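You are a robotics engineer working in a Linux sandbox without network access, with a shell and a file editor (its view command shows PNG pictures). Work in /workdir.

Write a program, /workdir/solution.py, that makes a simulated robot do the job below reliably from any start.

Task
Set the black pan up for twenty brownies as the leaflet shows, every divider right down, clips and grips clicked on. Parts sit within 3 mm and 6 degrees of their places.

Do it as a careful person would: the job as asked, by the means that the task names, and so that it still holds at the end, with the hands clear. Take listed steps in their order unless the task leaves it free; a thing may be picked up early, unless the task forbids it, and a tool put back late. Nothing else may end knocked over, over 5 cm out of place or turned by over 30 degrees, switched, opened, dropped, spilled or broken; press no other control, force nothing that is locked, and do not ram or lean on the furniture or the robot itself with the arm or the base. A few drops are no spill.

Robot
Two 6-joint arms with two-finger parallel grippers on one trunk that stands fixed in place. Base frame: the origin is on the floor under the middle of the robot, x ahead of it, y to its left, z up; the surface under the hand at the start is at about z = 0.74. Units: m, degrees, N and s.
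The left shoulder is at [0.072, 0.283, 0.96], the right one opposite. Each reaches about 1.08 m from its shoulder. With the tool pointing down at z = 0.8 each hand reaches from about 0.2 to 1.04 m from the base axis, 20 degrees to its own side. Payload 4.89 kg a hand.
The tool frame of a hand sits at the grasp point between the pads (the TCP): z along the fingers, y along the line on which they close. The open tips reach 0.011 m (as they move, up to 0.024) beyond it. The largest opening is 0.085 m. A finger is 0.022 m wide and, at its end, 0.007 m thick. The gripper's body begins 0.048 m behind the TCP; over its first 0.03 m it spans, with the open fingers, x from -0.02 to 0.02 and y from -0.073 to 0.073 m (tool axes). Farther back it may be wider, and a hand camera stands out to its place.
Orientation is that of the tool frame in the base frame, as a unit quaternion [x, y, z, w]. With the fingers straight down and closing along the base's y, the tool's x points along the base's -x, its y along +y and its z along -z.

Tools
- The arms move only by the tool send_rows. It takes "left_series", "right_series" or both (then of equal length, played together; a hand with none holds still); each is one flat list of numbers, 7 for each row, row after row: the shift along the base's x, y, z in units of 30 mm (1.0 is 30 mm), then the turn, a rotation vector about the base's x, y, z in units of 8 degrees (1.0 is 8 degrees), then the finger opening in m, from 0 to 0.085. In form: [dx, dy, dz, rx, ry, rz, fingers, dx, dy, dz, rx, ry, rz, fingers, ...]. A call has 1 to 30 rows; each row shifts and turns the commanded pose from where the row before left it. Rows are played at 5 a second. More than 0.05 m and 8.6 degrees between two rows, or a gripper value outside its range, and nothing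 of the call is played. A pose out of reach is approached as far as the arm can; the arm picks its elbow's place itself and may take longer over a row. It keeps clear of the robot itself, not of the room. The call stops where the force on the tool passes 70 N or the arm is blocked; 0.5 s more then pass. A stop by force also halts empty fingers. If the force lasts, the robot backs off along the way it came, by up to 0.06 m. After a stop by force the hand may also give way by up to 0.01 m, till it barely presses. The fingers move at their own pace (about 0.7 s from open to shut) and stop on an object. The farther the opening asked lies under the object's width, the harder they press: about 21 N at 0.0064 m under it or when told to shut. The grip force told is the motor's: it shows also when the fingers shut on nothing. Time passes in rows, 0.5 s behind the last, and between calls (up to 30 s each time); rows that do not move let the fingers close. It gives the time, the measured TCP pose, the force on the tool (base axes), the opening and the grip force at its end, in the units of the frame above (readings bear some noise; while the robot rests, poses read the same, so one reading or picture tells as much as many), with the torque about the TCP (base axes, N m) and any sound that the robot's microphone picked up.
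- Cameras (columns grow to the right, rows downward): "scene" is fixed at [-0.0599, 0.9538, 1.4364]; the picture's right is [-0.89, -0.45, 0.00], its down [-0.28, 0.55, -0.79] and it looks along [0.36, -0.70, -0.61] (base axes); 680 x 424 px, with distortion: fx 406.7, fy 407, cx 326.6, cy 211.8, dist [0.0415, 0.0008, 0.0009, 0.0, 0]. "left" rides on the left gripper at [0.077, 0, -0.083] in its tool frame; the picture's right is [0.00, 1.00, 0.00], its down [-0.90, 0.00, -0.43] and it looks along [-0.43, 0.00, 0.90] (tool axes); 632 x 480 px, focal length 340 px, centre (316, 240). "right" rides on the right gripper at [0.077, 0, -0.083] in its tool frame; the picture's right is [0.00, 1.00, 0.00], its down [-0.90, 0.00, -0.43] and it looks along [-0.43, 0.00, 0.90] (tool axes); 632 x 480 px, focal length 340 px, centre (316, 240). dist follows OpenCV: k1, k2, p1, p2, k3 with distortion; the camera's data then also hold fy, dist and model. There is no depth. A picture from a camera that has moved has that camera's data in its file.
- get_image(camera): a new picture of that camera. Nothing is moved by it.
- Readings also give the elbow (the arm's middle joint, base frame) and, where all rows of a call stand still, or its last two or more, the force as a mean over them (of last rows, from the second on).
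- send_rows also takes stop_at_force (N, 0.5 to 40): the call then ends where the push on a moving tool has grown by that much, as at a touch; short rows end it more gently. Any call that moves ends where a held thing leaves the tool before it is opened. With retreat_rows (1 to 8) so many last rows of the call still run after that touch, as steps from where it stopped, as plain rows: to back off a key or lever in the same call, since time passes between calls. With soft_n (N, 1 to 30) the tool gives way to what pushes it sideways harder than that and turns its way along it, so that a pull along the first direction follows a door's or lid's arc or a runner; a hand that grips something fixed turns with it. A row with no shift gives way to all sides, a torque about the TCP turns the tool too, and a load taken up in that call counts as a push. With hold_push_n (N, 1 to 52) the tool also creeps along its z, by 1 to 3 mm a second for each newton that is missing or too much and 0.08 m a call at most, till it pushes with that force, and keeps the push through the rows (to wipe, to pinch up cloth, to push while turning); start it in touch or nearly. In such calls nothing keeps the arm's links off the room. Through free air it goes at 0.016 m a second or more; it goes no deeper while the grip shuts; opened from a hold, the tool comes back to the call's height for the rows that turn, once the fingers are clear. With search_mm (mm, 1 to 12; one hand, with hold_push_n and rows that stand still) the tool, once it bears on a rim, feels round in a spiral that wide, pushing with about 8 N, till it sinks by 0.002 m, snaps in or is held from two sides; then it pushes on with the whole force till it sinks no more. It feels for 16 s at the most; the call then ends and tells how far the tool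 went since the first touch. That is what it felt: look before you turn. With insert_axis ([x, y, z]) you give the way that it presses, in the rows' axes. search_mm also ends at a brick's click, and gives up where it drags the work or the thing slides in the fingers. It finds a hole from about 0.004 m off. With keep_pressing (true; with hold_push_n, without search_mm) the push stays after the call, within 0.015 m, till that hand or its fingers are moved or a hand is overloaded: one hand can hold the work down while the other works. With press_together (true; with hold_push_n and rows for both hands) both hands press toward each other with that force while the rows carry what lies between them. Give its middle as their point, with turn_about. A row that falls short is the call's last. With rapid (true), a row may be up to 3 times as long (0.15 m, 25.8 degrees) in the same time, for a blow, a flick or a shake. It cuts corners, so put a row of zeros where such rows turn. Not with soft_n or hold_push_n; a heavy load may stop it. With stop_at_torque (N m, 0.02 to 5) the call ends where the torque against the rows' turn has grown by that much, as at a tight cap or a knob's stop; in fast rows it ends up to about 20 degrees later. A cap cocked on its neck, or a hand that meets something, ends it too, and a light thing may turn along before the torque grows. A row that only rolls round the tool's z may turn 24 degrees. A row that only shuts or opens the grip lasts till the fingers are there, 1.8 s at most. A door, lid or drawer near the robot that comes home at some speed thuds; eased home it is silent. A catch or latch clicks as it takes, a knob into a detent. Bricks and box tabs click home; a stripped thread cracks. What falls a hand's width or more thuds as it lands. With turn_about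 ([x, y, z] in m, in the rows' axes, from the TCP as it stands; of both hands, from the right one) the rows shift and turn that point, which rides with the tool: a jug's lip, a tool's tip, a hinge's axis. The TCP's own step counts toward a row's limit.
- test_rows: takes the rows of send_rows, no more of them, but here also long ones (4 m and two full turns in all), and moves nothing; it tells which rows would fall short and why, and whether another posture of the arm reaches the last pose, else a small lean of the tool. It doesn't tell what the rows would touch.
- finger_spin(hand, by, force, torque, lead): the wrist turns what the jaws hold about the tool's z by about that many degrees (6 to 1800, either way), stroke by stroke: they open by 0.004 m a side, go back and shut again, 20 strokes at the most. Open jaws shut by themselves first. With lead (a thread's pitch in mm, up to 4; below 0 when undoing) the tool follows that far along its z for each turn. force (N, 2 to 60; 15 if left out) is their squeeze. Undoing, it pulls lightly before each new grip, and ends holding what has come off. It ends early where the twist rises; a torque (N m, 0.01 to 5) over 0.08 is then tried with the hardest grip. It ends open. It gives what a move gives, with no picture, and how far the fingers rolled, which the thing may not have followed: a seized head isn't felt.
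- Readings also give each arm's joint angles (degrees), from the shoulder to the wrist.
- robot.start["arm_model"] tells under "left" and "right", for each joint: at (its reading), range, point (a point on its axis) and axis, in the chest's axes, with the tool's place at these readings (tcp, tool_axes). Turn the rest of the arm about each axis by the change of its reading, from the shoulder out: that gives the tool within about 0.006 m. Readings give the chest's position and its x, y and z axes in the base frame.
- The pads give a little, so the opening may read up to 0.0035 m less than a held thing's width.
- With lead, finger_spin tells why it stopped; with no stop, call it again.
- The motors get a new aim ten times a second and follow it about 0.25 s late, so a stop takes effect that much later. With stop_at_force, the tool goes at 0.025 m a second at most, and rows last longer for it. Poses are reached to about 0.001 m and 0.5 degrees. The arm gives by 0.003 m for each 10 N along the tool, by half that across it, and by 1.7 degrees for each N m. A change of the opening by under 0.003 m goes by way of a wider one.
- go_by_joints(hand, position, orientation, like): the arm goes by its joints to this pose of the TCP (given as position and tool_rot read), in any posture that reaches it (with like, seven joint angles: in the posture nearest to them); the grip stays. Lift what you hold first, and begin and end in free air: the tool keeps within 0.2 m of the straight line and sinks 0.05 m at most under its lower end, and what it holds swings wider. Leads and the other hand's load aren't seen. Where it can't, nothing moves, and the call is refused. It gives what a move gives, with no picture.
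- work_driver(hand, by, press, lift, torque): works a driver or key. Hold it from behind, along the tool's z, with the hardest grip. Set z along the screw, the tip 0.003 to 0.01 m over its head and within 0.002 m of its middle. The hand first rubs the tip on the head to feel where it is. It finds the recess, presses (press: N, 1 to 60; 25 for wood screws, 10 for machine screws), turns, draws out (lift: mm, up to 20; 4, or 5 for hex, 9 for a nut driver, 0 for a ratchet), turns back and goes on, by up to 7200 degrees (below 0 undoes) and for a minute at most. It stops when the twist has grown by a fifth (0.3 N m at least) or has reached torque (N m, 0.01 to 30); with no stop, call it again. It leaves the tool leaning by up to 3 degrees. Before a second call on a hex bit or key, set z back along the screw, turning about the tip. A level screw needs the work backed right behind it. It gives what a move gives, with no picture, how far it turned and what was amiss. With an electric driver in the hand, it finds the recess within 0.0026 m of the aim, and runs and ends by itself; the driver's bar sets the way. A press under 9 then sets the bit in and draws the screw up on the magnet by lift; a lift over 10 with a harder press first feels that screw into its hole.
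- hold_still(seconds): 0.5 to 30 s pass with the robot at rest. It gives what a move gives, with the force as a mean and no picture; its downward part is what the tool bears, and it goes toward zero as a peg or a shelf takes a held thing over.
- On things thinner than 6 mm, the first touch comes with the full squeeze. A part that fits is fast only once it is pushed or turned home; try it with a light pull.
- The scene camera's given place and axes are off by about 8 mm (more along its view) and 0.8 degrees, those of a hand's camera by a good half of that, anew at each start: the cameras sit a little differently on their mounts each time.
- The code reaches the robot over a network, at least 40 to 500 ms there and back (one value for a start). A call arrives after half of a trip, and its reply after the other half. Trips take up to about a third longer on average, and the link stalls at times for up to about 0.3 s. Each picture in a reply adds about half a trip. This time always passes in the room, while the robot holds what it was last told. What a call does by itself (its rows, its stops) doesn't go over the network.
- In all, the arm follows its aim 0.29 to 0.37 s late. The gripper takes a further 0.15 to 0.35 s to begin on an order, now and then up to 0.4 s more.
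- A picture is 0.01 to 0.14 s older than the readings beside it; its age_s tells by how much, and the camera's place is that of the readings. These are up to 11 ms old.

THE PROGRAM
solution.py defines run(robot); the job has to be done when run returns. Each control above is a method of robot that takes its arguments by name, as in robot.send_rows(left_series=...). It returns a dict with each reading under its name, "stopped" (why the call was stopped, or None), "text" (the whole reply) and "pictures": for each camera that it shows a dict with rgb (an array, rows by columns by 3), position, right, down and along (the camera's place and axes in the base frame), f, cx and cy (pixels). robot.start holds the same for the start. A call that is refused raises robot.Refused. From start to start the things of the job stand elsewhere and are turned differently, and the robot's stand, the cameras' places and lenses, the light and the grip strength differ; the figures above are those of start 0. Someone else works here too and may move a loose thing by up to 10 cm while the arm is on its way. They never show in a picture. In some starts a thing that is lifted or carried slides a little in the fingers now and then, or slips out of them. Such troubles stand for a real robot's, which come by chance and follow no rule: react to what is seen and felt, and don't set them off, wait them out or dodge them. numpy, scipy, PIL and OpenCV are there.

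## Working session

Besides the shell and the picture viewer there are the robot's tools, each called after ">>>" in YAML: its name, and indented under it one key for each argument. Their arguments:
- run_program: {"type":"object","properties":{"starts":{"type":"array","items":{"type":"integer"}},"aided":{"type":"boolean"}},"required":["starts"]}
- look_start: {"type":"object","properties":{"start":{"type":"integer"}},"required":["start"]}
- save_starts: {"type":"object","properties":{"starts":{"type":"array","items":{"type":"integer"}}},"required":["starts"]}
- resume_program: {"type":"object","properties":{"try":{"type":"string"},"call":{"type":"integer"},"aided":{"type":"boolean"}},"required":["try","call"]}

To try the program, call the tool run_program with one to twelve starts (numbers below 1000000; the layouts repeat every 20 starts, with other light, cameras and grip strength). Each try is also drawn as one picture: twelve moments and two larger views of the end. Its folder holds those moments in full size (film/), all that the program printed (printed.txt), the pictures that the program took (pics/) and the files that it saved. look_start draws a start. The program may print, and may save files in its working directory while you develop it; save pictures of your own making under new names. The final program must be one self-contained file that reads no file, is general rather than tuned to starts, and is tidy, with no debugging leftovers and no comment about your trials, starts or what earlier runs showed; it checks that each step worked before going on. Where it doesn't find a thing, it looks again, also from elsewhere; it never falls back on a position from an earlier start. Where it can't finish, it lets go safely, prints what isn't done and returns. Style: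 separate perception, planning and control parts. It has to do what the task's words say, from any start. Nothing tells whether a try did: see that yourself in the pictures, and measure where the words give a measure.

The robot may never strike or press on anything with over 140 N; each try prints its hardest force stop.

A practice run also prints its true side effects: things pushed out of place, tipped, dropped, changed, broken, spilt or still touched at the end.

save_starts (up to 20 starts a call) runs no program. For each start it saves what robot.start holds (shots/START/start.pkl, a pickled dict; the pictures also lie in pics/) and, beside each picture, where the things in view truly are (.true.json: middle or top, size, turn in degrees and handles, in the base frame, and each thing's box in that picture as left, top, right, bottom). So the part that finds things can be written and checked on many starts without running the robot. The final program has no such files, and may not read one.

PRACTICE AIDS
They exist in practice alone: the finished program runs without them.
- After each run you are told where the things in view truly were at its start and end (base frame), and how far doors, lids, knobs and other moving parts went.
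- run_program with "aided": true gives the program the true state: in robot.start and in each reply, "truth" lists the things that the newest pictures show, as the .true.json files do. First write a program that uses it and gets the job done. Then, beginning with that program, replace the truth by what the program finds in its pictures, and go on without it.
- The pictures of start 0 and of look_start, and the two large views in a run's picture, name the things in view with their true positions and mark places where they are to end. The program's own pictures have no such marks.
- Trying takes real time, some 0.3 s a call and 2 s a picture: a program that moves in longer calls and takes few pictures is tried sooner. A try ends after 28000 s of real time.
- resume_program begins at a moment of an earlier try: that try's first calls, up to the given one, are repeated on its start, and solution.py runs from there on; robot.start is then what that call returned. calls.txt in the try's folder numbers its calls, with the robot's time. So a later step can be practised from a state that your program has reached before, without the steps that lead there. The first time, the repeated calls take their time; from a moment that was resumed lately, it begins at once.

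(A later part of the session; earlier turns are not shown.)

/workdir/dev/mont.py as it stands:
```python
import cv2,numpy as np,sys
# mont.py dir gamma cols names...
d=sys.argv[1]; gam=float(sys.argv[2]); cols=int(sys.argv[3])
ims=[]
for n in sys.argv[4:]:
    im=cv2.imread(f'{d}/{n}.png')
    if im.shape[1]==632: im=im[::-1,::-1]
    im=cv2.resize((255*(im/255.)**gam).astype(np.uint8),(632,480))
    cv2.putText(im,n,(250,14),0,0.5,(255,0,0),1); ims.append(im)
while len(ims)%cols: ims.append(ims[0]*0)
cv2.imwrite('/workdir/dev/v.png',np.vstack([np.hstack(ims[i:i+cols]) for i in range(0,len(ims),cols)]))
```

View /workdir/runs/051_start608/film.png

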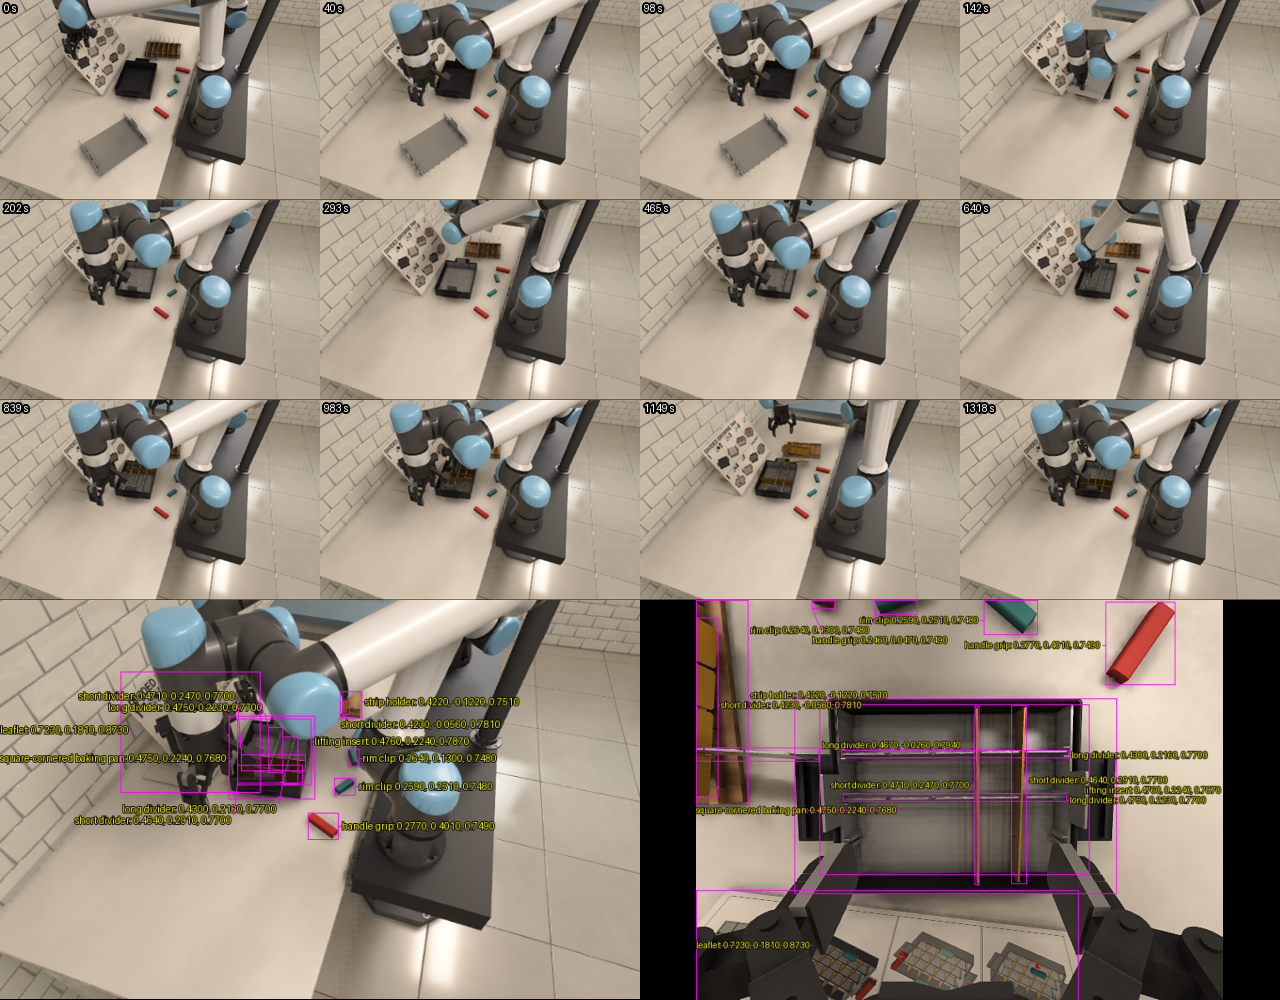

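```bash
cd /workdir; awk '$1>1118' runs/051_start608/log.txt | grep -v "settle" | cut -c1-200; python3 dev/mont.py runs/051_start608 0.7 3 094 095 096 097 100 101 102 103 104
```

```text
1118.4 DROP short divider share 0.57 [423.4 159.  847.1]
1118.4 SETBACK in fill injected drop
1118.4  find short divider
1129.7    pic 94 left
1133.7    pic 95 left
1138.0    pic 96 left
1141.3    pic 97 left
1145.4    pic 98 left
1149.4    pic 99 left
1149.4   correct pan True 0.89/1465 [-0.2  0.1 -0.  -0.   0.  -0. ] err [ 0.4 -0.1  2.3] yaw -0.2 tilt 0.0/0
1149.4   spot short divider True 0.89/972 0.89/972 err [-0.2 -0.   1.1] yaw 0.1 tilt 110.0/109 10s pics [94, 95, 96, 97, 98, 99] index 6 (0.12, True) [412.8  61.  783.1]
1163.8    pic 100 left
1163.8   correct pan True 1.00/206 [ 0.1 -0.1 -0.  -0.   0.  -0. ] err [0.5 0.1 2.3] yaw -0.2 tilt 0.0/0
1163.8   correct insert True 1.00/209 [ 0.  0.  0. -0.  0.  0.] err [ 0.3  0.  -0. ] yaw -0.1 tilt 0.0/0
1163.8 == fill short divider [69.  0.  3.]
1163.8   choices 38 0 0.3s
1163.8  pick left short divider [412.8  61.  783.1] roll 270 at [66.3 23.7 20. ] open 58 att [  3.8  20.4 -22.1  85.9]
1174.1     feel 5 False [-0.2  0.2  0.7 -0.  -0.   0. ] [-0.1, 0.7, 3.1] [-0.02, -0.04, 0.02]
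1177.7     feel 3 False [ 0.8 -0.2 -1.   0.2  0.   0. ] [0.1, 0.4, 3.6] [-0.03, -0.02, 0.04]
1180.6   held True 0.0371 2.2 [-0.8  0.  -2.5  0.  -0.   0. ] [-6.7, 2.9, 6.3]
1182.7 SETBACK in feel the short divider slipped out of the fingers
1182.7  find short divider
1190.8    pic 101 left
1194.5    pic 102 left
1198.9    pic 103 left
1202.0    pic 104 left
1206.2    pic 105 left
1206.2   correct pan True 0.83/992 0.83/992 [-0.2  0.1 -0.  -0.   0.   0.1] err [-0.6 -0.1  2.3] yaw -0.1 tilt 0.0/0
1206.2   correct holder True 0.92/864 [-0.4  0.1  0.   0.  -0.  -0. ] err [-0.3 -0.4 -0. ] yaw 0.4 tilt 0.0/0
1206.2   spot short divider True 0.86/857 0.86/857 err [0.2 0.2 0.6] yaw -0.3 tilt 107.0/107 16s pics [101, 102, 103, 104, 105] index 6 (0.12, True) [416.2  57.2 781.6]
1222.4    pic 106 left
1222.4   correct pan True 1.00/207 [ 0.2 -0.2 -0.  -0.   0.  -0.1] err [-0.4  0.1  2.3] yaw -0.1 tilt 0.0/0
1222.4   correct insert True 0.99/174 [ 0.9 -0.4  0.   0.  -0.   0.6] err [-0.4  0.  -0. ] yaw -0.4 tilt 0.0/0
1222.4 == fill short divider [69.  0.  3.]
1222.4   choices 38 0 0.1s
1222.4  pick left short divider [416.2  57.2 781.6] roll 270 at [66.3 23.7 20. ] open 58 att [  1.1  18.2 -21.4  87.3]
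1232.2     feel 5 False [ 0.1 -0.1 -0.8  0.3  0.1  0.4] [-0.3, 0.2, -0.4] [0.04, 0.01, -0.01]
1235.5     feel 3 False [ 0.7 -0.8 -0.3 -0.4  0.1 -0.2] [0.3, 0.1, 0.0] [-0.01, 0.02, -0.04]
1237.9   held True 0.0401 32.2 [-0.7  0.  -3.2  0.  -0.1  0. ] [-1.2, -6.5, 1.9]
1240.0     feel 15 False [-1.8 -0.1  1.  -0.3 -0.3 -0.4] [-0.7, 1.1, -0.3] [-0.04, -0.05, 0.0]
1240.0  hand_over [-45.9  -5.9 -10.7   6.1] [35.8  5.8 16.9 20.3] at [ 6.2  0.  45.7]
1259.7     feel 5 False [ 1.1  0.4 -0.2  0.   0.1 -0.3] [-0.7, 0.0, 0.8] [0.03, 0.0, -0.01]
1261.3   held True 0.002 34.7 [-1.1  0.   0.2  0.  -0.1  0. ] [2.3, -0.9, 0.7]
1277.9    pic 107 left
1281.4    pic 108 left
1287.3   inspect 0.97/278 [-0.8  0.   2.6  0.   2.4  0. ] err [0.5 0.4 0.8] yaw 0.1 tilt 2.3/2
1293.3    pic 109 right
1293.3   confirm pan 0.98/101 err [0.6 0.1 2.3] yaw -0.1 tilt 0.0/0
1301.4     feel 4 True [ 0.3 -0.  -5.8 -0.2  0.2 -0.1] [0.7, -0.2, 0.4] [0.0, -0.02, 0.0]
1301.4   slot_in True [ 0.8  0.1 19.8  0.2  0.2  0.1] thud
1311.3     feel 6 True [ 0.4  0.3 -3.8 -0.1 -0.1 -0. ] [-0.4, -0.8, 1.4] [0.05, -0.03, 0.0]
1312.7   press True
1316.9    pic 110 right
1316.9   correct pan True 1.00/216 [-0.1  0.1 -0.  -0.   0.  -0. ] err [ 0.5 -0.   2.3] yaw -0.2 tilt 0.0/0
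1316.9   correct insert True 0.99/171 [-0.3  0.1  0.  -0.  -0.   0. ] err [-0.6 -0.4 -0. ] yaw -0.4 tilt 0.0/0
1316.9   confirm short divider 0.83/139 err [-0.1  0.6 -0. ] yaw 1.6 tilt 0.0/0
1316.9 RSS 396 CPU 131
```

View /workdir/dev/v.png

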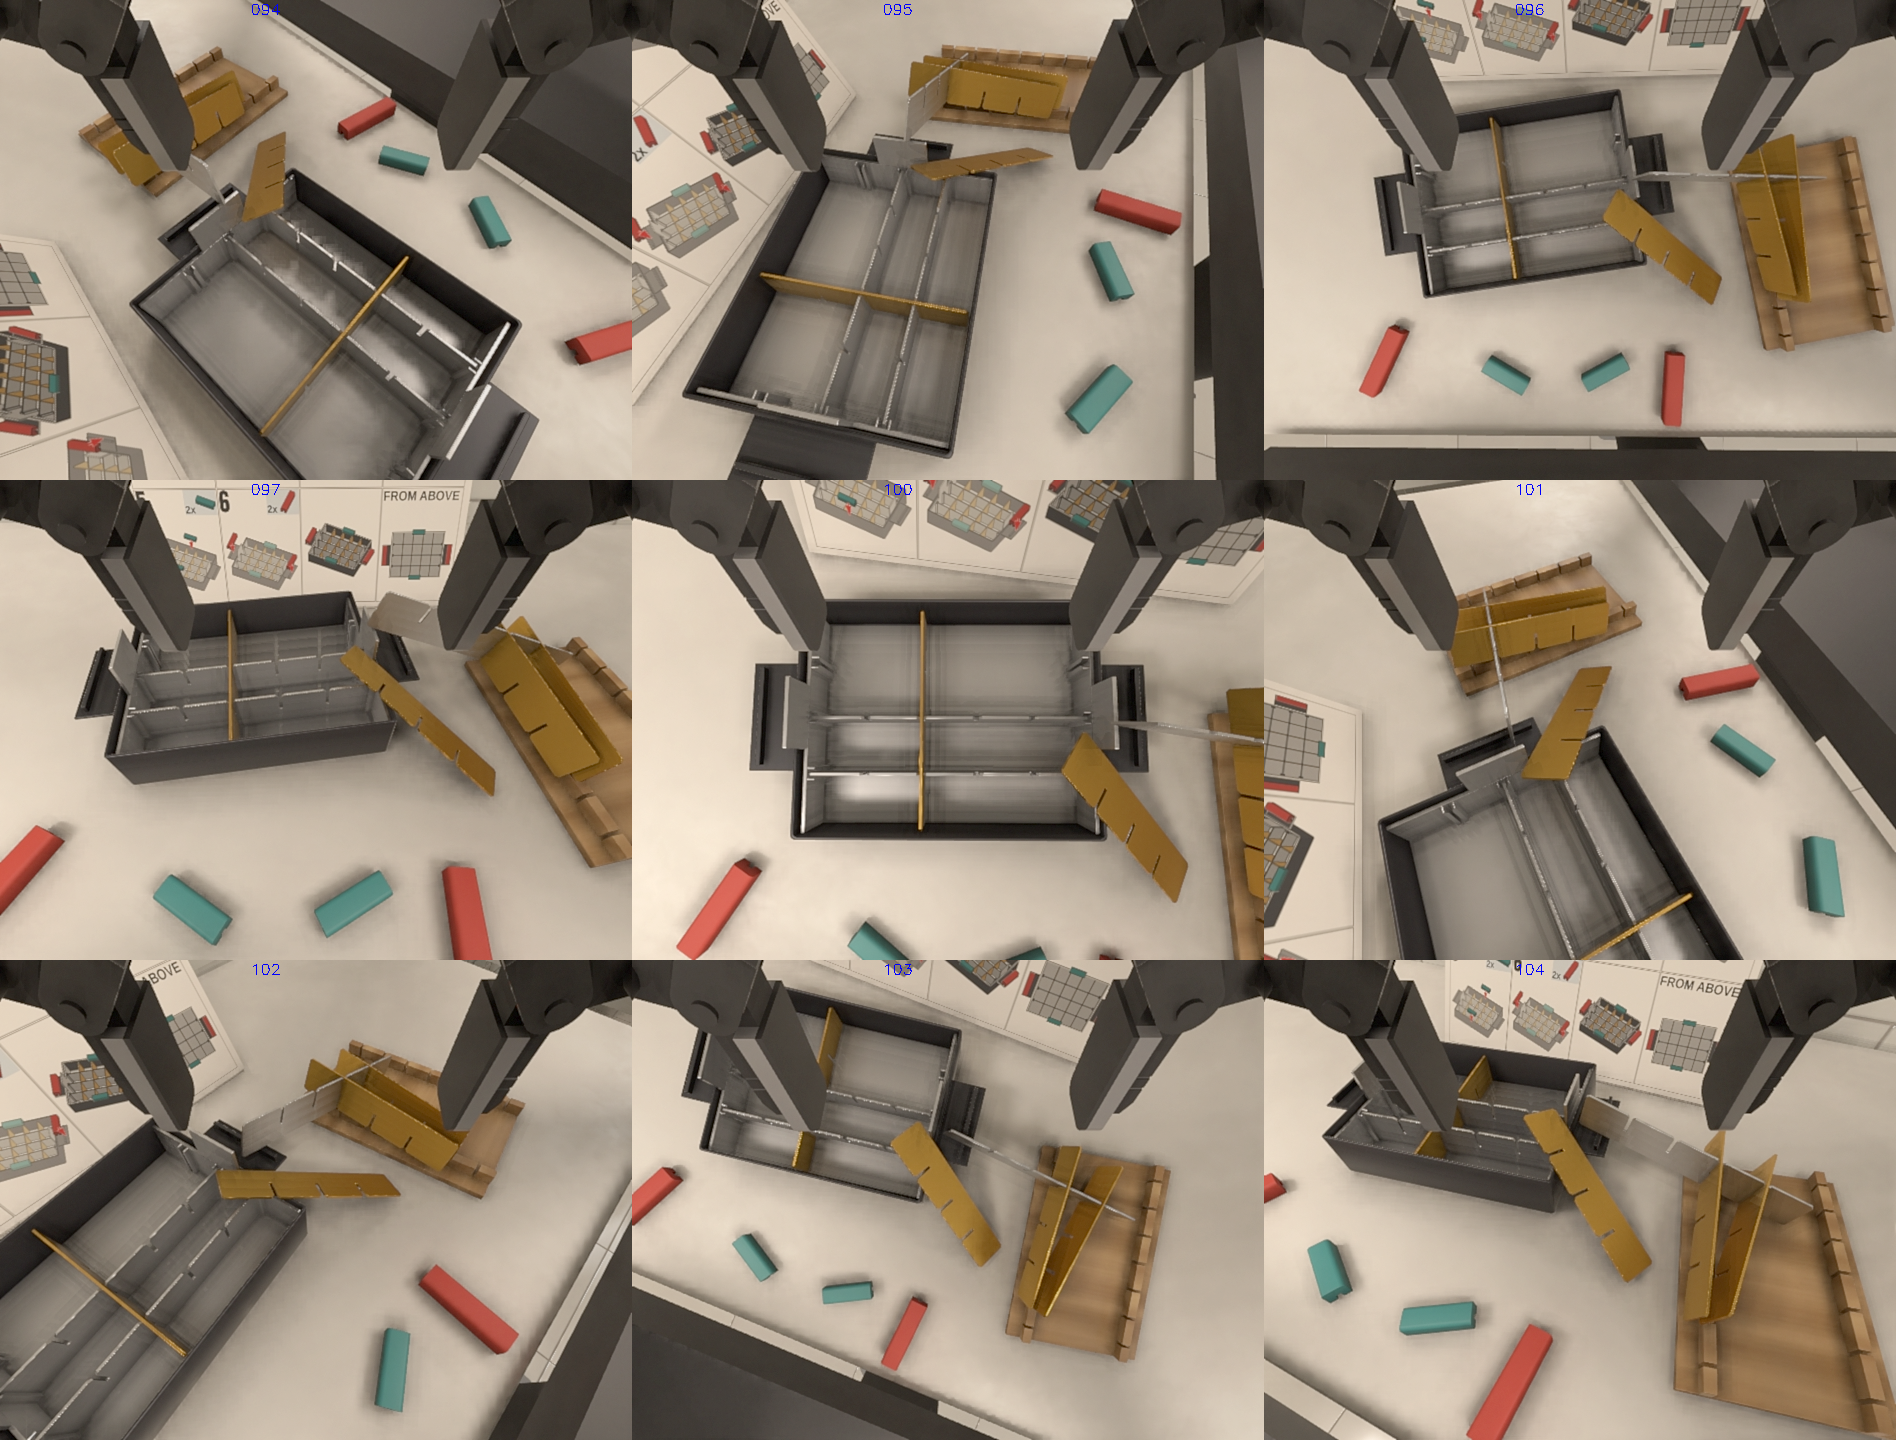

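```bash
cd /workdir; awk '$1>1015 && $1<1110' runs/051_start608/log.txt | grep -v "settle" | cut -c1-170; python3 dev/mont.py runs/051_start608 0.7 3 082 084 087 088 089 090 091 092 093
```

```text
1015.2    pic 86 left
1015.2   correct pan True 0.89/1556 [-0.3  0.  -0.  -0.   0.  -0. ] err [ 0.5 -0.1  2.3] yaw -0.2 tilt 0.0/0
1015.2   spot short divider True 0.85/775 0.85/775 err [-0.7 -0.5  1.5] yaw 0.0 tilt 7.6/9 18s pics [81, 82, 83, 84, 85, 86] index 9 (0.12, True) [472.3 244.5 783.5]
1029.3    pic 87 left
1029.3   correct pan True 1.00/220 [ 0.2  0.3 -0.  -0.  -0.   0. ] err [0.1 0.1 2.3] yaw -0.2 tilt 0.0/0
1029.3   correct insert True 1.00/226 [ 0.  -0.1  0.   0.   0.  -0. ] err [ 0.1 -0.3 -0. ] yaw -0.2 tilt 0.0/0
1029.3 == fill short divider [23.  0.  3.]
1029.3   choices 72 72 0.3s
1029.3  pick left short divider [472.3 244.5 783.5] roll 0 at [-24.8   0.   43.3] open 20 att [-9.9 34.9 -0.4  8.4]
1040.5     feel 5 False [-0.  -0.7  0.3 -0.1  0.2 -0.1] [-0.2, 0.8, 0.0] [0.01, 0.01, -0.04]
1042.2   held True 0.0019 34.9 [ 0.   0.  -0.3  0.  -0.2  0. ] [-0.1, 0.9, -0.4]
1044.4     feel 15 False [-0.   0.3  0.5 -0.1  0.1  0.1] [0.0, 0.0, -2.2] [0.07, 0.05, 0.02]
1054.8    pic 88 right
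1058.3    pic 89 right
1064.4   inspect 0.97/274 [ 1.1  0.  -0.4  0.   0.6  0. ] err [-0.1  0.5  1. ] yaw -0.0 tilt 0.5/1
1070.0    pic 90 left
1070.0   confirm pan 1.00/113 err [0.1 0.1 2.3] yaw -0.2 tilt 0.0/0
1075.4     feel 4 False [ 0.4  0.2 -0.6  0.4  0.  -0. ] [-0.4, -0.3, -0.6] [-0.01, 0.01, 0.01]
1075.4   slot_in True [-0.   0.1 14.7 -0.4  0.   0.2] thud
1086.9     feel 6 True [ 0.5  0.4 -3.9 -0.2 -0.1  0.2] [0.0, -0.3, 1.4] [-0.02, -0.01, 0.01]
1088.4   press True
1090.9    pic 91 left
1090.9   correct pan True 1.00/220 [ 0.  -0.4 -0.   0.  -0.   0. ] err [0.5 0.1 2.3] yaw -0.2 tilt 0.0/0
1090.9   correct insert True 1.00/225 [-0.7  0.2  0.  -0.   0.   0.1] err [ 0.3  0.1 -0. ] yaw -0.1 tilt 0.0/0
1090.9   confirm short divider 0.80/128 err [ 0.8 -0.2 -0. ] yaw -0.1 tilt 0.0/0
1090.9 == fill short divider [69.  0.  3.]
1090.9   choices 278 278 0.8s
1095.7  pick right short divider [ 324.8 -141.6  768. ] roll 0 at [-0.   0.  46.5] open 20 att [ 0.  -0.  26.  75.4]
1100.4    pic 92 right
1100.4   correct holder True 0.97/183 [-0.1  0.1 -0.  -0.   0.  -0. ] err [-0.2 -0.1 -0. ] yaw 0.5 tilt 0.0/0
1107.5     feel 5 False [ 0.2 -0.   0.1  0.   0.4  0. ] [0.1, 0.5, -0.5] [0.02, 0.02, -0.02]
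1109.0   held True 0.0019 34.3 [-0.2  0.  -0.1  0.  -0.4  0. ] [-0.5, -0.4, 0.4]
1109.0    pic 93 right
1109.0   confirm holder 0.93/57 err [-0.2 -0.1 -0. ] yaw 0.5 tilt 0.0/0
```

View /workdir/dev/v.png

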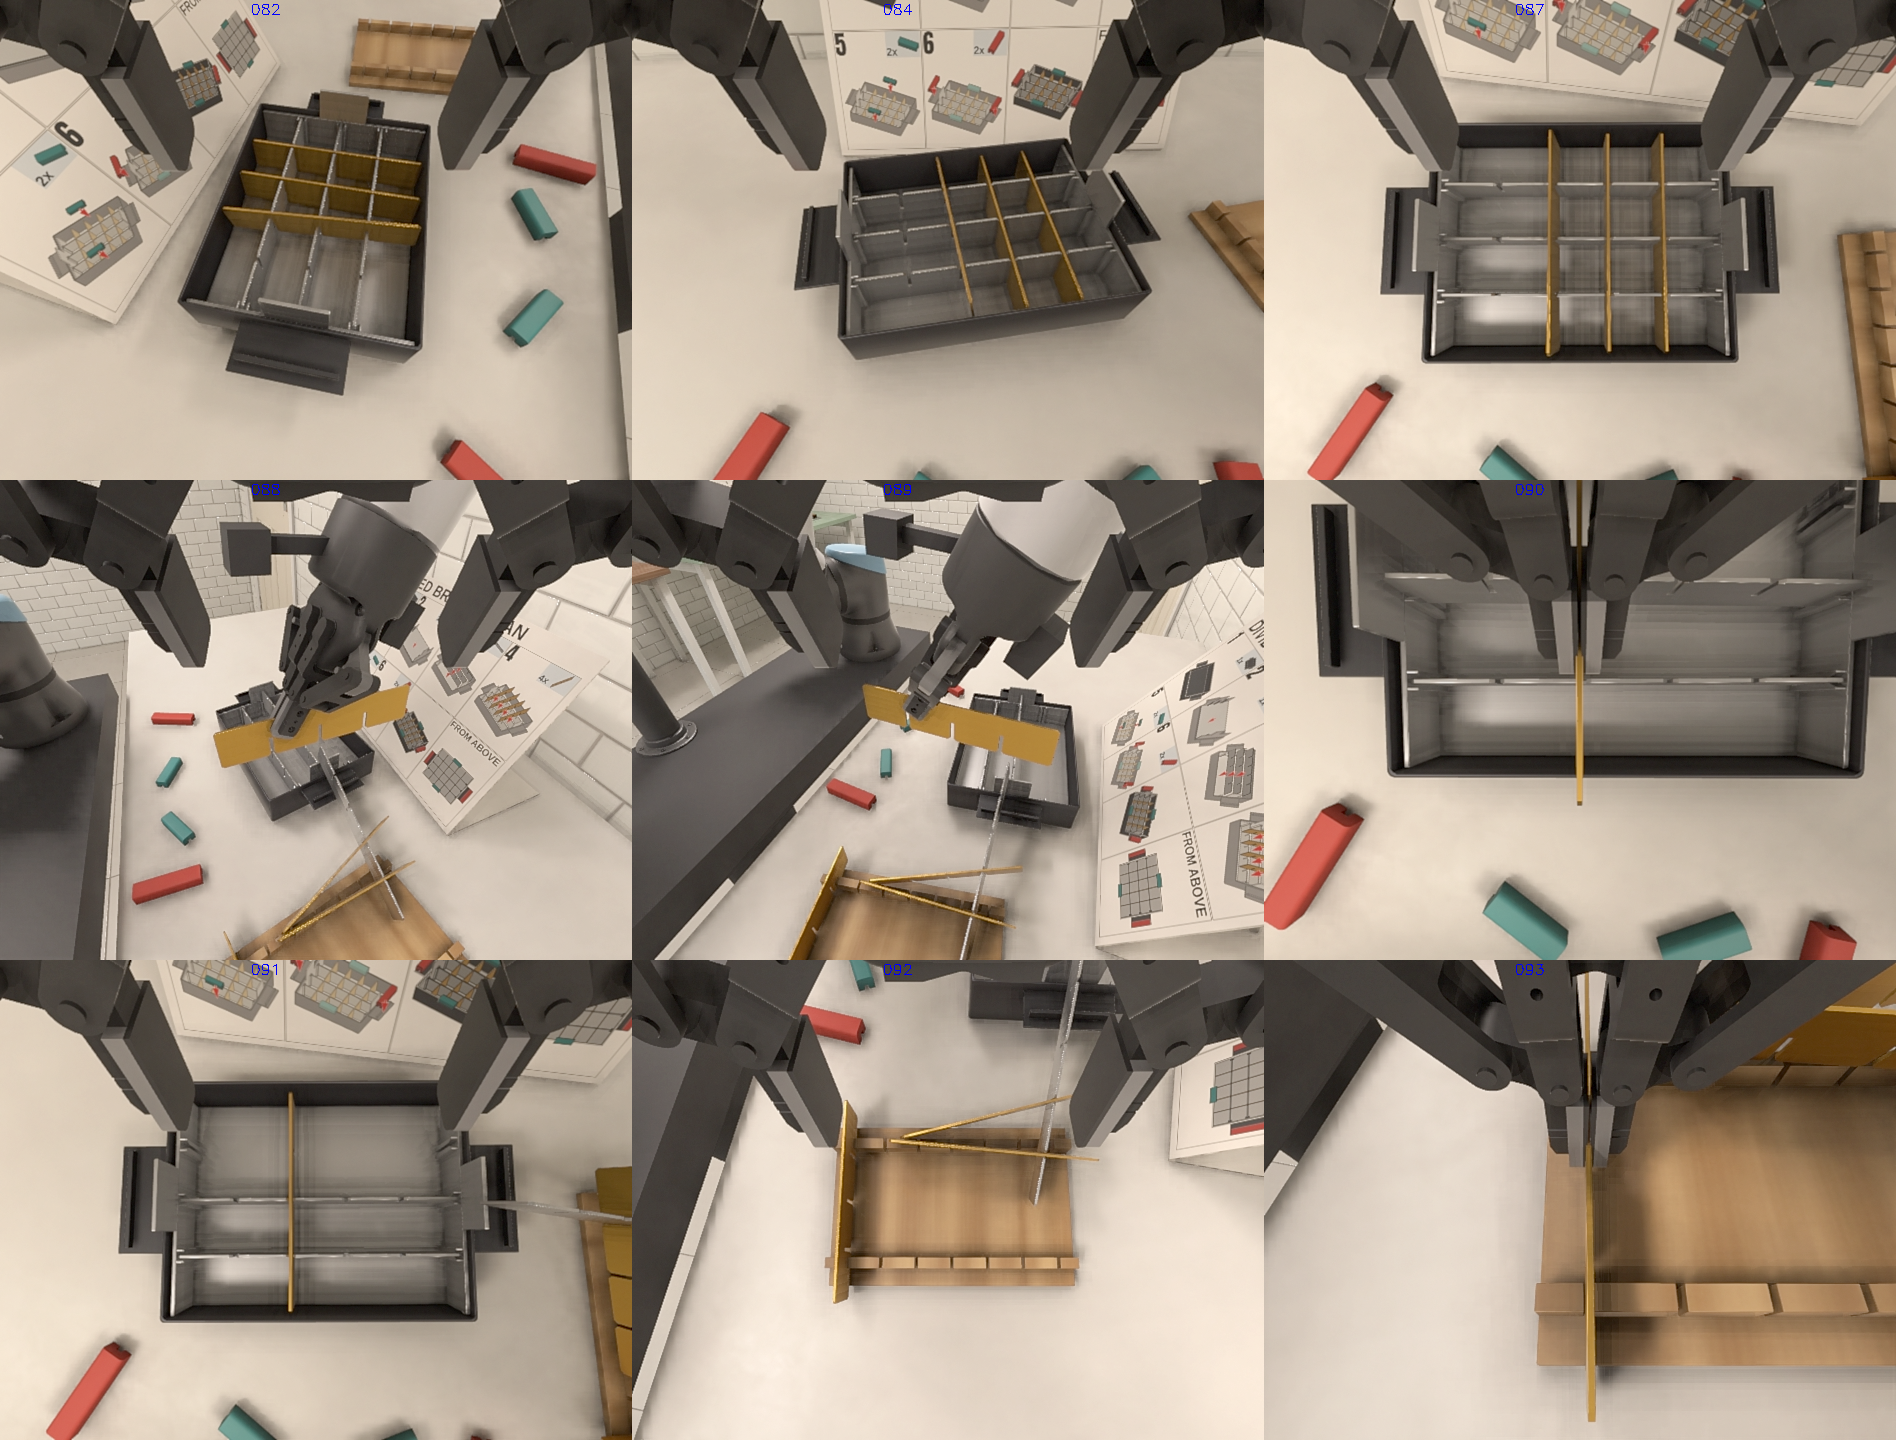

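```bash
cd /workdir; grep -v "pic \|settle\|correct pan\|correct insert\|confirm pan" runs/051_start605/log.txt | awk '/DROP short/{f=1} f' | cut -c1-190 | head -60; echo ......; grep -v "pic \|settle\|correct pan\|correct insert\|confirm pan" runs/051_start609/log.txt | awk '/DROP/{n++} n>=2' | cut -c1-190 | head -130
```

```text
 740.8 DROP short divider share 0.54 [404.  -31.1 877.6]
 740.8 SETBACK in fill injected drop
 740.8  find short divider
 761.7   correct holder True 0.82/639 0.82/638 [ 0.2  0.2  0.   0.  -0.   0.2] 
 761.7   spot short divider True 0.62/943 0.62/944  10s pics [58, 59, 60, 61, 62] index 6 (0.12, True) [ 383.7 -124.3  760.9]
 783.9 == fill short divider [-69.   0.   3.]
 783.9   choices 34 0 0.3s
 789.6  pick right short divider [ 383.7 -124.3  760.9] roll 270 at [-66.3  23.7  20. ] open 58 att [   8.1  -20.7   21.6 -151.1]
 800.8     feel 5 False [ 0.   0.3  0.5 -0.2 -0.1 -0.2] [-0.1, 0.3, -1.1] [0.0, -0.04, 0.0]
 804.1     feel 3 False [-0.2 -0.2  0.4  0.2  0.1  0. ] [-0.4, -0.7, 0.4] [0.01, 0.02, 0.01]
 806.4   held True 0.0403 24.4 [ 0.2  0.  -3.9  0.  -0.1 -0. ] [0.2, -0.4, 1.2]
 808.6     feel 15 False [-0.2  0.1  0.1  0.   0.   0. ] [0.4, -0.1, -0.8] [-0.04, 0.01, -0.06]
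 808.6  hand_over [45.9 -6.  10.7 -6.2] [-35.8   5.8 -16.9 -20.3] at [-6.2  0.  45.7]
 827.9     feel 5 False [-0.1  0.7  0.1  0.2 -0.2 -0.1] [-0.7, -0.5, 0.2] [0.0, 0.01, -0.02]
 829.7   held True 0.0022 35.6 [ 0.1  0.  -0.1 -0.   0.2  0. ] [0.8, -0.2, -0.5]
 856.7   inspect 0.84/280 0.82/280 [ 1.7 -0.  -0.2 -0.  -0.2  0. ] 
 871.5     feel 4 True [ 0.9  0.1 -5.3 -0.  -0.4 -0.2] [-0.8, 0.0, 0.8] [0.0, 0.04, 0.04]
 871.5   slot_in True [-0.8 -0.1 19.3 -0.1  0.4  0.2] 
 880.9     feel 6 True [ -1.   -0.  -22.9  -0.   -0.3   0.4] [0.1, 0.2, 0.9] [-0.02, 0.02, -0.01]
 882.3   press False
 882.3   lose short divider 0.99/106 err [  0.3   0.2 -19. ] yaw -0.4 tilt 0.0/0
 882.3 SETBACK in lose the short divider is not where it was
 882.3  find short divider
 903.2   spot short divider True 0.88/706 0.87/706 err [ 0.9 -0.   2.7] yaw -0.4 tilt 0.3/0 9s pics [67, 68, 69, 70, 71] index 6 (0.12, True) [441.9  56.  791.7]
 915.8 == fill short divider [-69.   0.   3.]
 915.8   choices 244 244 0.5s
 915.8  pick left short divider [441.9  56.  791.7] roll 0 at [ 0.  -0.  46.5] open 20 att [  0.3   0.  -29.1  25.7]
 927.1     feel 5 False [-0.6  0.   0.1 -0.  -0.2  0.1] [-0.1, 0.3, 0.9] [-0.02, 0.0, 0.0]
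 929.0   held True 0.0021 35.3 [ 0.6  0.  -0.1  0.   0.2  0. ] [-1.4, 0.9, 0.3]
 931.2     feel 15 False [ 0.5 -0.4  0.1  0.   0.   0. ] [-0.1, -0.3, -1.3] [-0.02, 0.01, 0.0]
 950.8   inspect 0.84/284 0.84/283 [ 0.7 -0.  -2.1 -0.  -0.3  0. ] err [-0.3  0.6 -0.2] yaw 0.1 tilt 0.4/1
 962.3     feel 4 True [-0.1 -0.1 -5.6 -0.  -0.2  0. ] [0.1, 0.3, 1.8] [0.03, 0.0, 0.03]
 962.3   slot_in True [-0.2  0.1 19.6 -0.   0.2 -0. ] 
 969.7     feel 6 True [ -1.1  -0.9 -23.    0.2  -0.4  -0.1] [0.4, -0.6, 1.7] [0.0, -0.03, 0.02]
 971.2   press False
 971.2   lose short divider 0.98/129 err [  0.2   0.3 -19. ] yaw -0.4 tilt 0.0/0
 971.2 SETBACK in lose the short divider is not where it was
 971.2  find short divider
 996.8   spot short divider True 0.89/772 0.89/773 err [ 0.9 -0.4  1.7] yaw -0.3 tilt 2.2/0 15s pics [76, 77, 78, 79, 80, 81] index 6 (0.12, True) [441.9  55.6 790.7]
1011.0 == fill short divider [-69.   0.   3.]
1011.0   choices 246 246 0.4s
1011.0  pick left short divider [441.9  55.6 790.7] roll 0 at [ 0.  -0.  46.5] open 20 att [  2.2  -0.  -30.   26.7]
1023.7     feel 5 False [ 0.2 -0.3 -0.1 -0.1 -0.  -0.1] [0.2, 0.1, 0.5] [0.01, 0.0, -0.02]
1025.6   held True 0.0021 35.4 [-0.2  0.   0.1  0.   0.   0. ] [-0.4, -0.1, 0.5]
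1027.8     feel 15 False [-0.4  0.2  0.5  0.   0.   0. ] [0.0, -0.2, -0.7] [0.02, 0.02, -0.01]
1047.3   inspect 0.87/282 [ 1.5 -0.  -0.5 -0.  -0.5  0. ] err [-0.1 -0.1 -0.1] yaw -0.2 tilt 0.4/0
1057.7     feel 4 True [-0.7  0.1 -6.  -0.1  0.   0.1] [-0.3, 0.0, 1.3] [-0.01, -0.03, 0.01]
1057.7   slot_in True [-0.6 -0.2 20.  -0.1 -0.  -0.1] 
1065.0     feel 6 True [ -1.2  -0.4 -23.3  -0.1  -0.2   0.1] [0.2, 0.2, 0.4] [0.0, -0.02, -0.03]
1066.4   press False
1066.4   lose short divider 0.98/128 err [ -0.7  -0.4 -19. ] yaw 0.6 tilt 0.0/0
1066.4 SETBACK in lose the short divider is not where it was
1066.4  find short divider
1087.7   spot short divider True 0.87/632 0.81/646 err [-1.6 -0.5  2.4] yaw 0.4 tilt 0.6/0 7s pics [86, 87, 88, 89, 90] index 6 (0.12, True) [440.4  56.5 791.4]
1099.0 == fill short divider [-69.   0.   3.]
1099.0   choices 244 244 0.9s
1099.0  pick left short divider [440.4  56.5 791.4] roll 0 at [ 0.  -0.  46.5] open 20 att [  0.6   0.2 -29.2  25.5]
1108.1     feel 5 False [ 0.1 -0.2 -0.1 -0.1 -0.3  0.1] [-0.7, 1.1, 0.6] [-0.02, 0.01, -0.03]
1109.9   held True 0.0019 35.9 [-0.1  0.   0.1  0.   0.3  0. ] [0.7, 0.5, -0.1]
1112.2     feel 15 False [-0.1  0.6  0.3  0.1 -0.  -0. ] [0.3, 0.3, 0.3] [-0.01, -0.01, 0.01]
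......
 349.7 DROP long divider share 0.11 [ 559.3 -202.7  868.1]
 349.7 SETBACK in fill injected drop
 349.7  find long divider
 373.6   correct holder True 0.78/790 0.78/790 [ 0.1 -0.  -0.  -0.  -0.  -0. ] err [ 0.3 -0.2 -0. ] yaw -0.2 tilt 0.0/0
 373.6   spot long divider True 0.97/914 0.97/914 err [-0.4 -0.1  0.8] yaw -0.2 tilt 59.0/61 17s pics [31, 32, 33, 34, 35, 36] index 4 (0.12, True) [ 574.6 -201.1  771.8]
 400.1 == fill long divider [0. 0. 3.]
 400.1   choices 0 0 0.2s
 400.1  nudge long divider [ 574.6 -201.1  771.8] tilt 59
 410.7   NUDGE push right [561.2 -68.8 785.8] [  0.   -0.   22.4 -16.6] [  5.9 -58.7   0. ]
 413.6     feel 3 False [-0.1 -0.  -0.5 -0.1 -0.  -0.2] [0.5, -0.4, 0.1] [-0.01, -0.01, 0.0]
 417.4     feel 5 False [ 0.1  0.2  0.5 -0.1 -0.   0. ] [0.8, -0.5, 0.9] [0.03, 0.02, 0.0]
 420.6   lose long divider 0.99/225 err [-0.5 -5.8  0.8] yaw -0.2 tilt 59.0/61
 420.6 SETBACK in lose the long divider is not where it was
 420.6  find long divider
 440.9   correct holder True 0.88/708 [ 0.   0.2 -0.  -0.   0.   0.1] err [ 0.1 -0.2 -0. ] yaw -0.1 tilt 0.0/0
 440.9   spot long divider True 0.98/1081 0.98/1081 err [-1.  -0.4  0.7] yaw -0.2 tilt 58.2/61 14s pics [38, 39, 40, 41, 42, 43] index 4 (0.12, True) [ 580.  -254.4  771.7]
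 463.9 == fill long divider [0. 0. 3.]
 463.9   choices 40 24 0.5s
 468.1  pick right long divider [ 580.  -254.4  771.7] roll 0 at [-92.  -0.  44.] open 20 att [ -6.   57.9  -2.8 -81.5]
 472.9     STOPPED right stopped in row 14 (right hand): the arm was blocked (hand on something outside); the commanded pose is now the measured one
 472.9 SETBACK in move the right hand fell short of its goal
 475.0     STOPPED right stopped in row 3 (right hand): the arm was blocked (hand on something outside); the commanded pose is now the measured one
 475.0 SETBACK in move the right hand fell short of its goal
 483.7 == fill long divider [0. 0. 3.]
 483.7   choices 40 24 0.3s
 487.9  pick right long divider [ 580.  -254.4  771.7] roll 0 at [-92.   0.  44.] open 20 att [-6.  57.9 -2.8 98.5]
 492.1     STOPPED right stopped in row 15 (right hand): the force on the tool passed its limit at 70 N (the readings are from after the stop); the commanded pose is now the measured one
 493.8     STOPPED right stopped in row 1 (right hand): the arm was blocked; the commanded pose is now the measured one
 493.8 SETBACK in move the right hand fell short of its goal
 496.0     STOPPED right stopped in row 3 (right hand): the arm was blocked (hand on something outside); the commanded pose is now the measured one
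 496.0 SETBACK in move the right hand fell short of its goal
 503.9 == fill long divider [0. 0. 3.]
 503.9   choices 40 24 0.2s
 508.1  pick right long divider [ 580.  -254.4  771.7] roll 0 at [-85.8  -0.   43.2] open 20 att [-23.6  54.6   2.4 -78.3]
 517.2     feel 5 False [ 0.3  0.1  0.7 -0.1  0.6 -0.2] [0.7, 0.8, 0.4] [-0.04, 0.0, 0.02]
 519.6   held True 0.0021 21.9 [-0.2  0.  -0.7  0.  -0.6  0. ] [-0.1, 0.4, 0.4]
 521.6     feel 15 False [ 0.2  0.2 -0.2 -0.  -0.   0.2] [-0.1, -1.2, -0.6] [-0.06, -0.02, 0.01]
 539.5   inspect 0.98/361 0.98/361 [-1.9  0.  -7.2  0.   4.4 -0. ] err [-0.3 -0.4 -1. ] yaw 0.0 tilt 4.7/5
 549.6     feel 2 False [-0.4 -0.2  0.5  0.1  0.1 -0.2] [-0.1, 0.4, -0.6] [0.04, -0.01, 0.04]
 552.5     feel 2.2 True [-4.1  0.7  1.3  0.1  0.1 -0.2] [-0.2, 0.4, -0.6] [0.0, -0.02, 0.05]
 555.1     feel 3 False [-0.7  0.7 -0.1 -0.1 -0.4 -0.2] [-1.0, 0.7, -0.5] [0.05, 0.01, 0.02]
 559.9     feel 4 True [-1.5  0.2 -3.4 -0.1  0.5  0.2] [-0.5, -0.5, 1.2] [0.03, -0.02, -0.01]
 559.9   lean_in True [ 1.5 -0.6  0.5 -0.1 -0.5 -0.2] 
 561.2     feel 5 False [-0.4  0.1  0.4 -0.1  0.1  0. ] [0.5, -0.9, -0.9] [0.01, -0.01, -0.02]
 562.4     feel 5 False [ 0.1 -0.2  0.2 -0.1  0.1  0. ] [-0.4, 2.0, 0.1] [-0.08, 0.01, -0.04]
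 572.6     feel 6 True [-0.1  0.3 -3.6  0.1  0.1  0. ] [0.2, -0.8, 0.6] [0.01, 0.03, 0.01]
 573.8   press True
 577.6   confirm long divider 0.85/179 err [-0.3 -0.4 -0. ] yaw 0.7 tilt 0.0/0
 577.6 == fill long divider [  0. -46.   3.]
 577.6   choices 244 244 0.5s
 577.6  pick right long divider [ 591.6 -199.1  768. ] roll 0 at [-0.  0. 44.] open 20 att [-0.  -0.   9.1 86.7]
 582.8   correct holder True 0.94/170 [-0.1 -1.1 -0.  -0.   0.  -0. ] err [ 1.2 -0.2 -0. ] yaw -0.2 tilt 0.0/0
 590.0     feel 5 False [-0.2 -0.3  0.3  0.  -0.2 -0.2] [0.2, -0.2, 0.1] [-0.02, -0.03, 0.01]
 591.3   held True 0.0021 21.3 [ 0.2  0.  -0.3  0.   0.2  0. ] [-0.8, 0.7, -0.6]
 591.3   confirm holder 0.88/48 err [ 0.2 -0.2 -0. ] yaw -0.2 tilt 0.0/0
 593.5     feel 15 False [-0.1 -0.  -0.3  0.   0.   0. ] [1.0, 0.0, -0.6] [0.0, -0.01, 0.02]
 598.6 DROP long divider share 0.42 [495.2 -27.4 877.8]
 598.6 SETBACK in fill injected drop
 598.6  find long divider
 617.0   correct holder True 0.86/633 [-0.3  0.2  0.  -0.  -0.   0. ] err [ 0.  -0.5 -0. ] yaw -0.2 tilt 0.0/0
 617.0   spot long divider True 0.94/1029 0.93/1029 err [0.  0.  1.2] yaw 0.3 tilt 91.1/92 12s pics [53, 54, 55, 56, 57] index 3 (0.12, True) [531.  -92.  757.2]
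 636.8 == fill long divider [  0. -46.   3.]
 636.8   choices 28 0 0.1s
 641.3  pick right long divider [531.  -92.  757.2] roll 90 at [ 57.9 -23.7  20. ] open 58 att [22.2 -4.4 18.6 63.1]
 654.6     feel 5 False [-0.5 -0.  -1.   0.2 -0.2  0.1] [0.4, 0.7, -0.4] [-0.01, -0.02, 0.02]
 657.8     feel 3 False [ 0.3 -0.4  0.2  0.2 -0.2  0.1] [-0.3, 0.3, 0.7] [0.01, 0.0, 0.0]
 659.9   held True 0.0402 26.9 [-0.3  0.  -3.7  0.   0.2  0. ] [-0.1, -0.4, 0.1]
 661.9     feel 15 False [ 0.  -0.   0.9  0.1 -0.1 -0. ] [0.0, 0.8, -0.3] [0.01, 0.02, -0.01]
 661.9  hand_over [ 28.4  -7.4  18.6 -56. ] [-45.6   7.7 -12.8  27.4] at [-12.    0.   40.8]
 679.0     feel 5 False [ 0.3 -0.7  0.1 -0.2 -0.3 -0.1] [-0.5, -0.3, 0.6] [0.03, 0.01, -0.01]
 680.4   held True 0.0025 22.1 [-0.3  0.  -0.1  0.   0.3  0. ] [-0.4, 0.6, 0.0]
 703.5   inspect 0.90/324 [-0.5  0.   0.3  0.   0.3  0. ] err [-0.6  0.2  0.2] yaw -0.0 tilt 0.3/0
 713.9     feel 2 False [-0.6 -0.3 -0.4 -0.1 -0.1 -0.1] [-0.6, 0.0, -0.3] [-0.02, -0.01, -0.01]
 716.6     feel 2.2 True [ 4.3 -0.6 -2.1 -0.1 -0.1 -0.1] [-0.2, 1.0, -0.2] [0.07, 0.01, 0.04]
 718.5     feel 3 False [-0.3 -0.2 -0.5  0.   0.2 -0. ] [0.4, 0.2, -0.7] [0.01, -0.01, 0.02]
 721.3     feel 4 True [-2.1  0.3 -3.7 -0.  -0.3 -0.1] [0.2, 0.3, 0.7] [-0.16, 0.01, 0.03]
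 721.3   lean_in True [ 1.7  0.3  0.3  0.  -0.3  0.1] 
 722.6     feel 5 False [-0.4 -0.2  0.5 -0.1 -0.1 -0.1] [0.2, -0.9, 1.3] [-0.17, 0.02, -0.01]
 723.6     feel 5 False [ 0.2 -0.1 -0.1  0.3  0.2  0. ] [-0.1, 0.2, 0.8] [-0.15, 0.03, 0.02]
 733.6     feel 6 True [-0.3  0.4 -3.7  0.   0.2  0.1] [0.3, 0.1, 0.7] [-0.01, -0.02, 0.03]
 734.7   press True
 738.6   confirm long divider 0.95/179 err [-0.4 -1.  -0. ] yaw -0.3 tilt 0.0/0
 738.6 == fill short divider [-69.   0.   3.]
 738.6   choices 260 260 0.7s
 743.2  pick right short divider [ 494.  -209.5  768. ] roll 0 at [-0.   0.  46.5] open 20 att [ 0.  -0.   9.7 86.1]
 747.1   correct holder True 0.99/174 [ 0.5 -0.5 -0.  -0.   0.  -0.1] err [ 0.5  0.  -0. ] yaw -0.2 tilt 0.0/0
 755.2     feel 5 False [ 0.1 -0.3  0.4  0.1 -0.1 -0.1] [0.2, -0.5, -0.5] [-0.01, -0.04, 0.0]
 756.6   held True 0.0022 21.9 [-0.1  0.  -0.4  0.   0.1  0. ] [-0.1, 0.5, 0.4]
 756.6   confirm holder 0.95/73 err [ 0.5  0.  -0. ] yaw -0.2 tilt 0.0/0
 758.8     feel 15 False [-0.1  0.5 -0.   0.   0.   0. ] [0.0, -0.7, -0.9] [-0.04, 0.0, -0.01]
 762.3 DROP short divider share 0.17 [ 489.7 -170.2  876.9]
 762.3 SETBACK in fill injected drop
 762.3  find short divider
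 786.0   correct holder True 0.91/1025 [-0.2  0.1 -0.   0.  -0.  -0. ] err [ 0.4 -0.2 -0. ] yaw -0.3 tilt 0.0/0
 786.0   spot short divider True 0.69/717 0.68/667 err [ 1.5 -0.9 -0.9] yaw 0.2 tilt 3.2/0 18s pics [65, 66, 67, 68, 69, 70] index 6 (0.12, True) [ 495.5 -208.9  767.1]
 804.2 == fill short divider [-69.   0.   3.]
 804.2   choices 256 256 0.5s
 808.7  pick right short divider [ 495.5 -208.9  767.1] roll 0 at [-0.   0.  46.5] open 20 att [ 1.2  3.   8.9 87.3]
 818.4     feel 5 False [-0.9  0.1 -0.9 -0.1  0.1 -0.1] [-1.3, 0.3, 0.2] [0.01, -0.01, -0.03]
 819.7   held True 0.0021 21.5 [ 0.9  0.   0.9  0.  -0.1  0. ] [-1.0, -0.1, 0.1]
 821.7     feel 15 False [ 0.3 -0.4  0.4  0.   0.  -0.1] [-0.3, 0.5, -0.5] [0.02, 0.01, 0.04]
 824.9 SETBACK in move the short divider slipped out of the fingers
 824.9  find short divider
 846.7   correct holder True 0.86/969 [-0.  -0.4 -0.   0.  -0.   0.1] err [-0.2 -0.2 -0. ] yaw -0.1 tilt 0.0/0
 846.7   spot short divider False 0.53/1036 0.52/1047 err [ 11.8  81.8 122.7] yaw -36.1 tilt 1.9/0 9s pics [72, 73, 74, 75, 76, 77] index 6 (0.12, True) [ 473.8 -131.2  890.7]
 846.7   spot short divider False 0.53/1036 0.52/1047 err [ 11.8  81.8 122.7] yaw -36.1 tilt 1.9/0 11s pics [72, 73, 74, 75, 76, 77] index 6 (0.22, True) [ 473.8 -131.2  890.7]
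 879.5   spot short divider True 0.83/66 0.78/118 err [-4.5  6.9 34.8] yaw 0.5 tilt 89.3/90 8s pics [78, 79] index 6 (0.55, True) [ 507.5 -190.1  797.8]
 901.5   correct holder True 0.86/784 [-0.1  0.1 -0.   0.  -0.   0. ] err [-0.3 -0.3 -0. ] yaw -0.1 tilt 0.0/0
 901.5   spot short divider False 0.58/840 0.58/841 err [-4.5  6.9 34.8] yaw 0.5 tilt 89.3/90 10s pics [80, 81, 82, 83, 84] index 6 (0.12, True) [ 507.5 -190.1  797.8]
 901.5   spot short divider False 0.58/840 0.58/841 err [-4.5  6.9 34.8] yaw 0.5 tilt 89.3/90 8s pics [80, 81, 82, 83, 84] index 6 (0.22, True) [ 507.5 -190.1  797.8]
 932.0   spot short divider False 0.86/140 0.76/193 err [-4.5  6.9 34.8] yaw 0.5 tilt 89.3/90 32s pics [78, 79, 85, 86, 87] index 6 (0.55, True) [ 507.5 -190.1  797.8]
 932.0 SETBACK in find the short divider is nowhere to be seen
 932.0  find short divider
 967.0   correct holder True 0.87/1011 [ 0.2  0.  -0.   0.  -0.  -0.1] err [-0.3 -0.1 -0. ] yaw -0.2 tilt 0.0/0
 967.0   spot short divider False 0.55/1036 0.54/1023 err [-4.5  6.9 34.8] yaw 0.5 tilt 89.3/90 19s pics [88, 89, 90, 91, 92, 93] index 6 (0.12, True) [ 507.5 -190.1  797.8]
 967.0   spot short divider False 0.55/1036 0.54/1023 err [-4.5  6.9 34.8] yaw 0.5 tilt 89.3/90 9s pics [88, 89, 90, 91, 92, 93] index 6 (0.22, True) [ 507.5 -190.1  797.8]
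 997.9   spot short divider True 0.85/142 0.84/63 err [-2.1 16.2 37.1] yaw -1.1 tilt 157.3/0 8s pics [94, 95] index 6 (0.55, True) [ 459.9 -196.8  805.1]
1023.5   correct holder True 0.87/1027 [-0.1 -0.1 -0.   0.  -0.   0.1] err [-0.2 -0.2 -0. ] yaw -0.1 tilt 0.0/0
1023.5   spot short divider False 0.58/1001 0.57/988 err [-2.1 16.2 37.1] yaw -1.1 tilt 157.3/0 11s pics [96, 97, 98, 99, 100, 101] index 6 (0.12, True) [ 459.9 -196.8  805.1]
1023.5   spot short divider False 0.58/1001 0.57/988 err [-2.1 16.2 37.1] yaw -1.1 tilt 157.3/0 17s pics [96, 97, 98, 99, 100, 101] index 6 (0.22, True) [ 459.9 -196.8  805.1]
1057.4   spot short divider True 0.73/137 0.68/87 err [0.4 0.7 8.9] yaw 0.4 tilt 89.8/90 12s pics [94, 95, 102, 103, 104] index 6 (0.55, True) [ 512.4 -196.3  771.9]
1091.6   correct holder True 0.84/1010 0.84/1010 [-0.1  0.2 -0.   0.  -0.   0. ] err [-0.4 -0.3 -0. ] yaw -0.1 tilt 0.0/0
1091.6   spot short divider False 0.57/991 0.57/989 err [0.4 0.7 8.9] yaw 0.4 tilt 89.8/90 14s pics [105, 106, 107, 108, 109, 110] index 6 (0.12, True) [ 512.4 -196.3  771.9]
1091.6   spot short divider False 0.57/991 0.57/989 err [0.4 0.7 8.9] yaw 0.4 tilt 89.8/90 10s pics [105, 106, 107, 108, 109, 110] index 6 (0.22, True) [ 512.4 -196.3  771.9]
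1091.6 SETBACK in find the short divider is nowhere to be seen
1091.6  find short divider
1139.4   correct holder True 0.86/1027 [ 0.1 -0.1 -0.   0.  -0.   0. ] err [-0.3 -0.2 -0. ] yaw -0.1 tilt 0.0/0
1139.4   spot short divider False 0.53/1009 0.53/1021 err [0.4 0.7 8.9] yaw 0.4 tilt 89.8/90 17s pics [111, 112, 113, 114, 115, 116] index 6 (0.12, True) [ 512.4 -196.3  771.9]
1139.4   spot short divider False 0.53/1009 0.53/1021 err [0.4 0.7 8.9] yaw 0.4 tilt 89.8/90 10s pics [111, 112, 113, 114, 115, 116] index 6 (0.22, True) [ 512.4 -196.3  771.9]
1170.9   spot short divider True 0.80/98 0.77/70 err [-4.   6.6 33.6] yaw 0.6 tilt 90.8/90 7s pics [117, 118] index 6 (0.55, True) [ 508.  -190.4  796.6]
```

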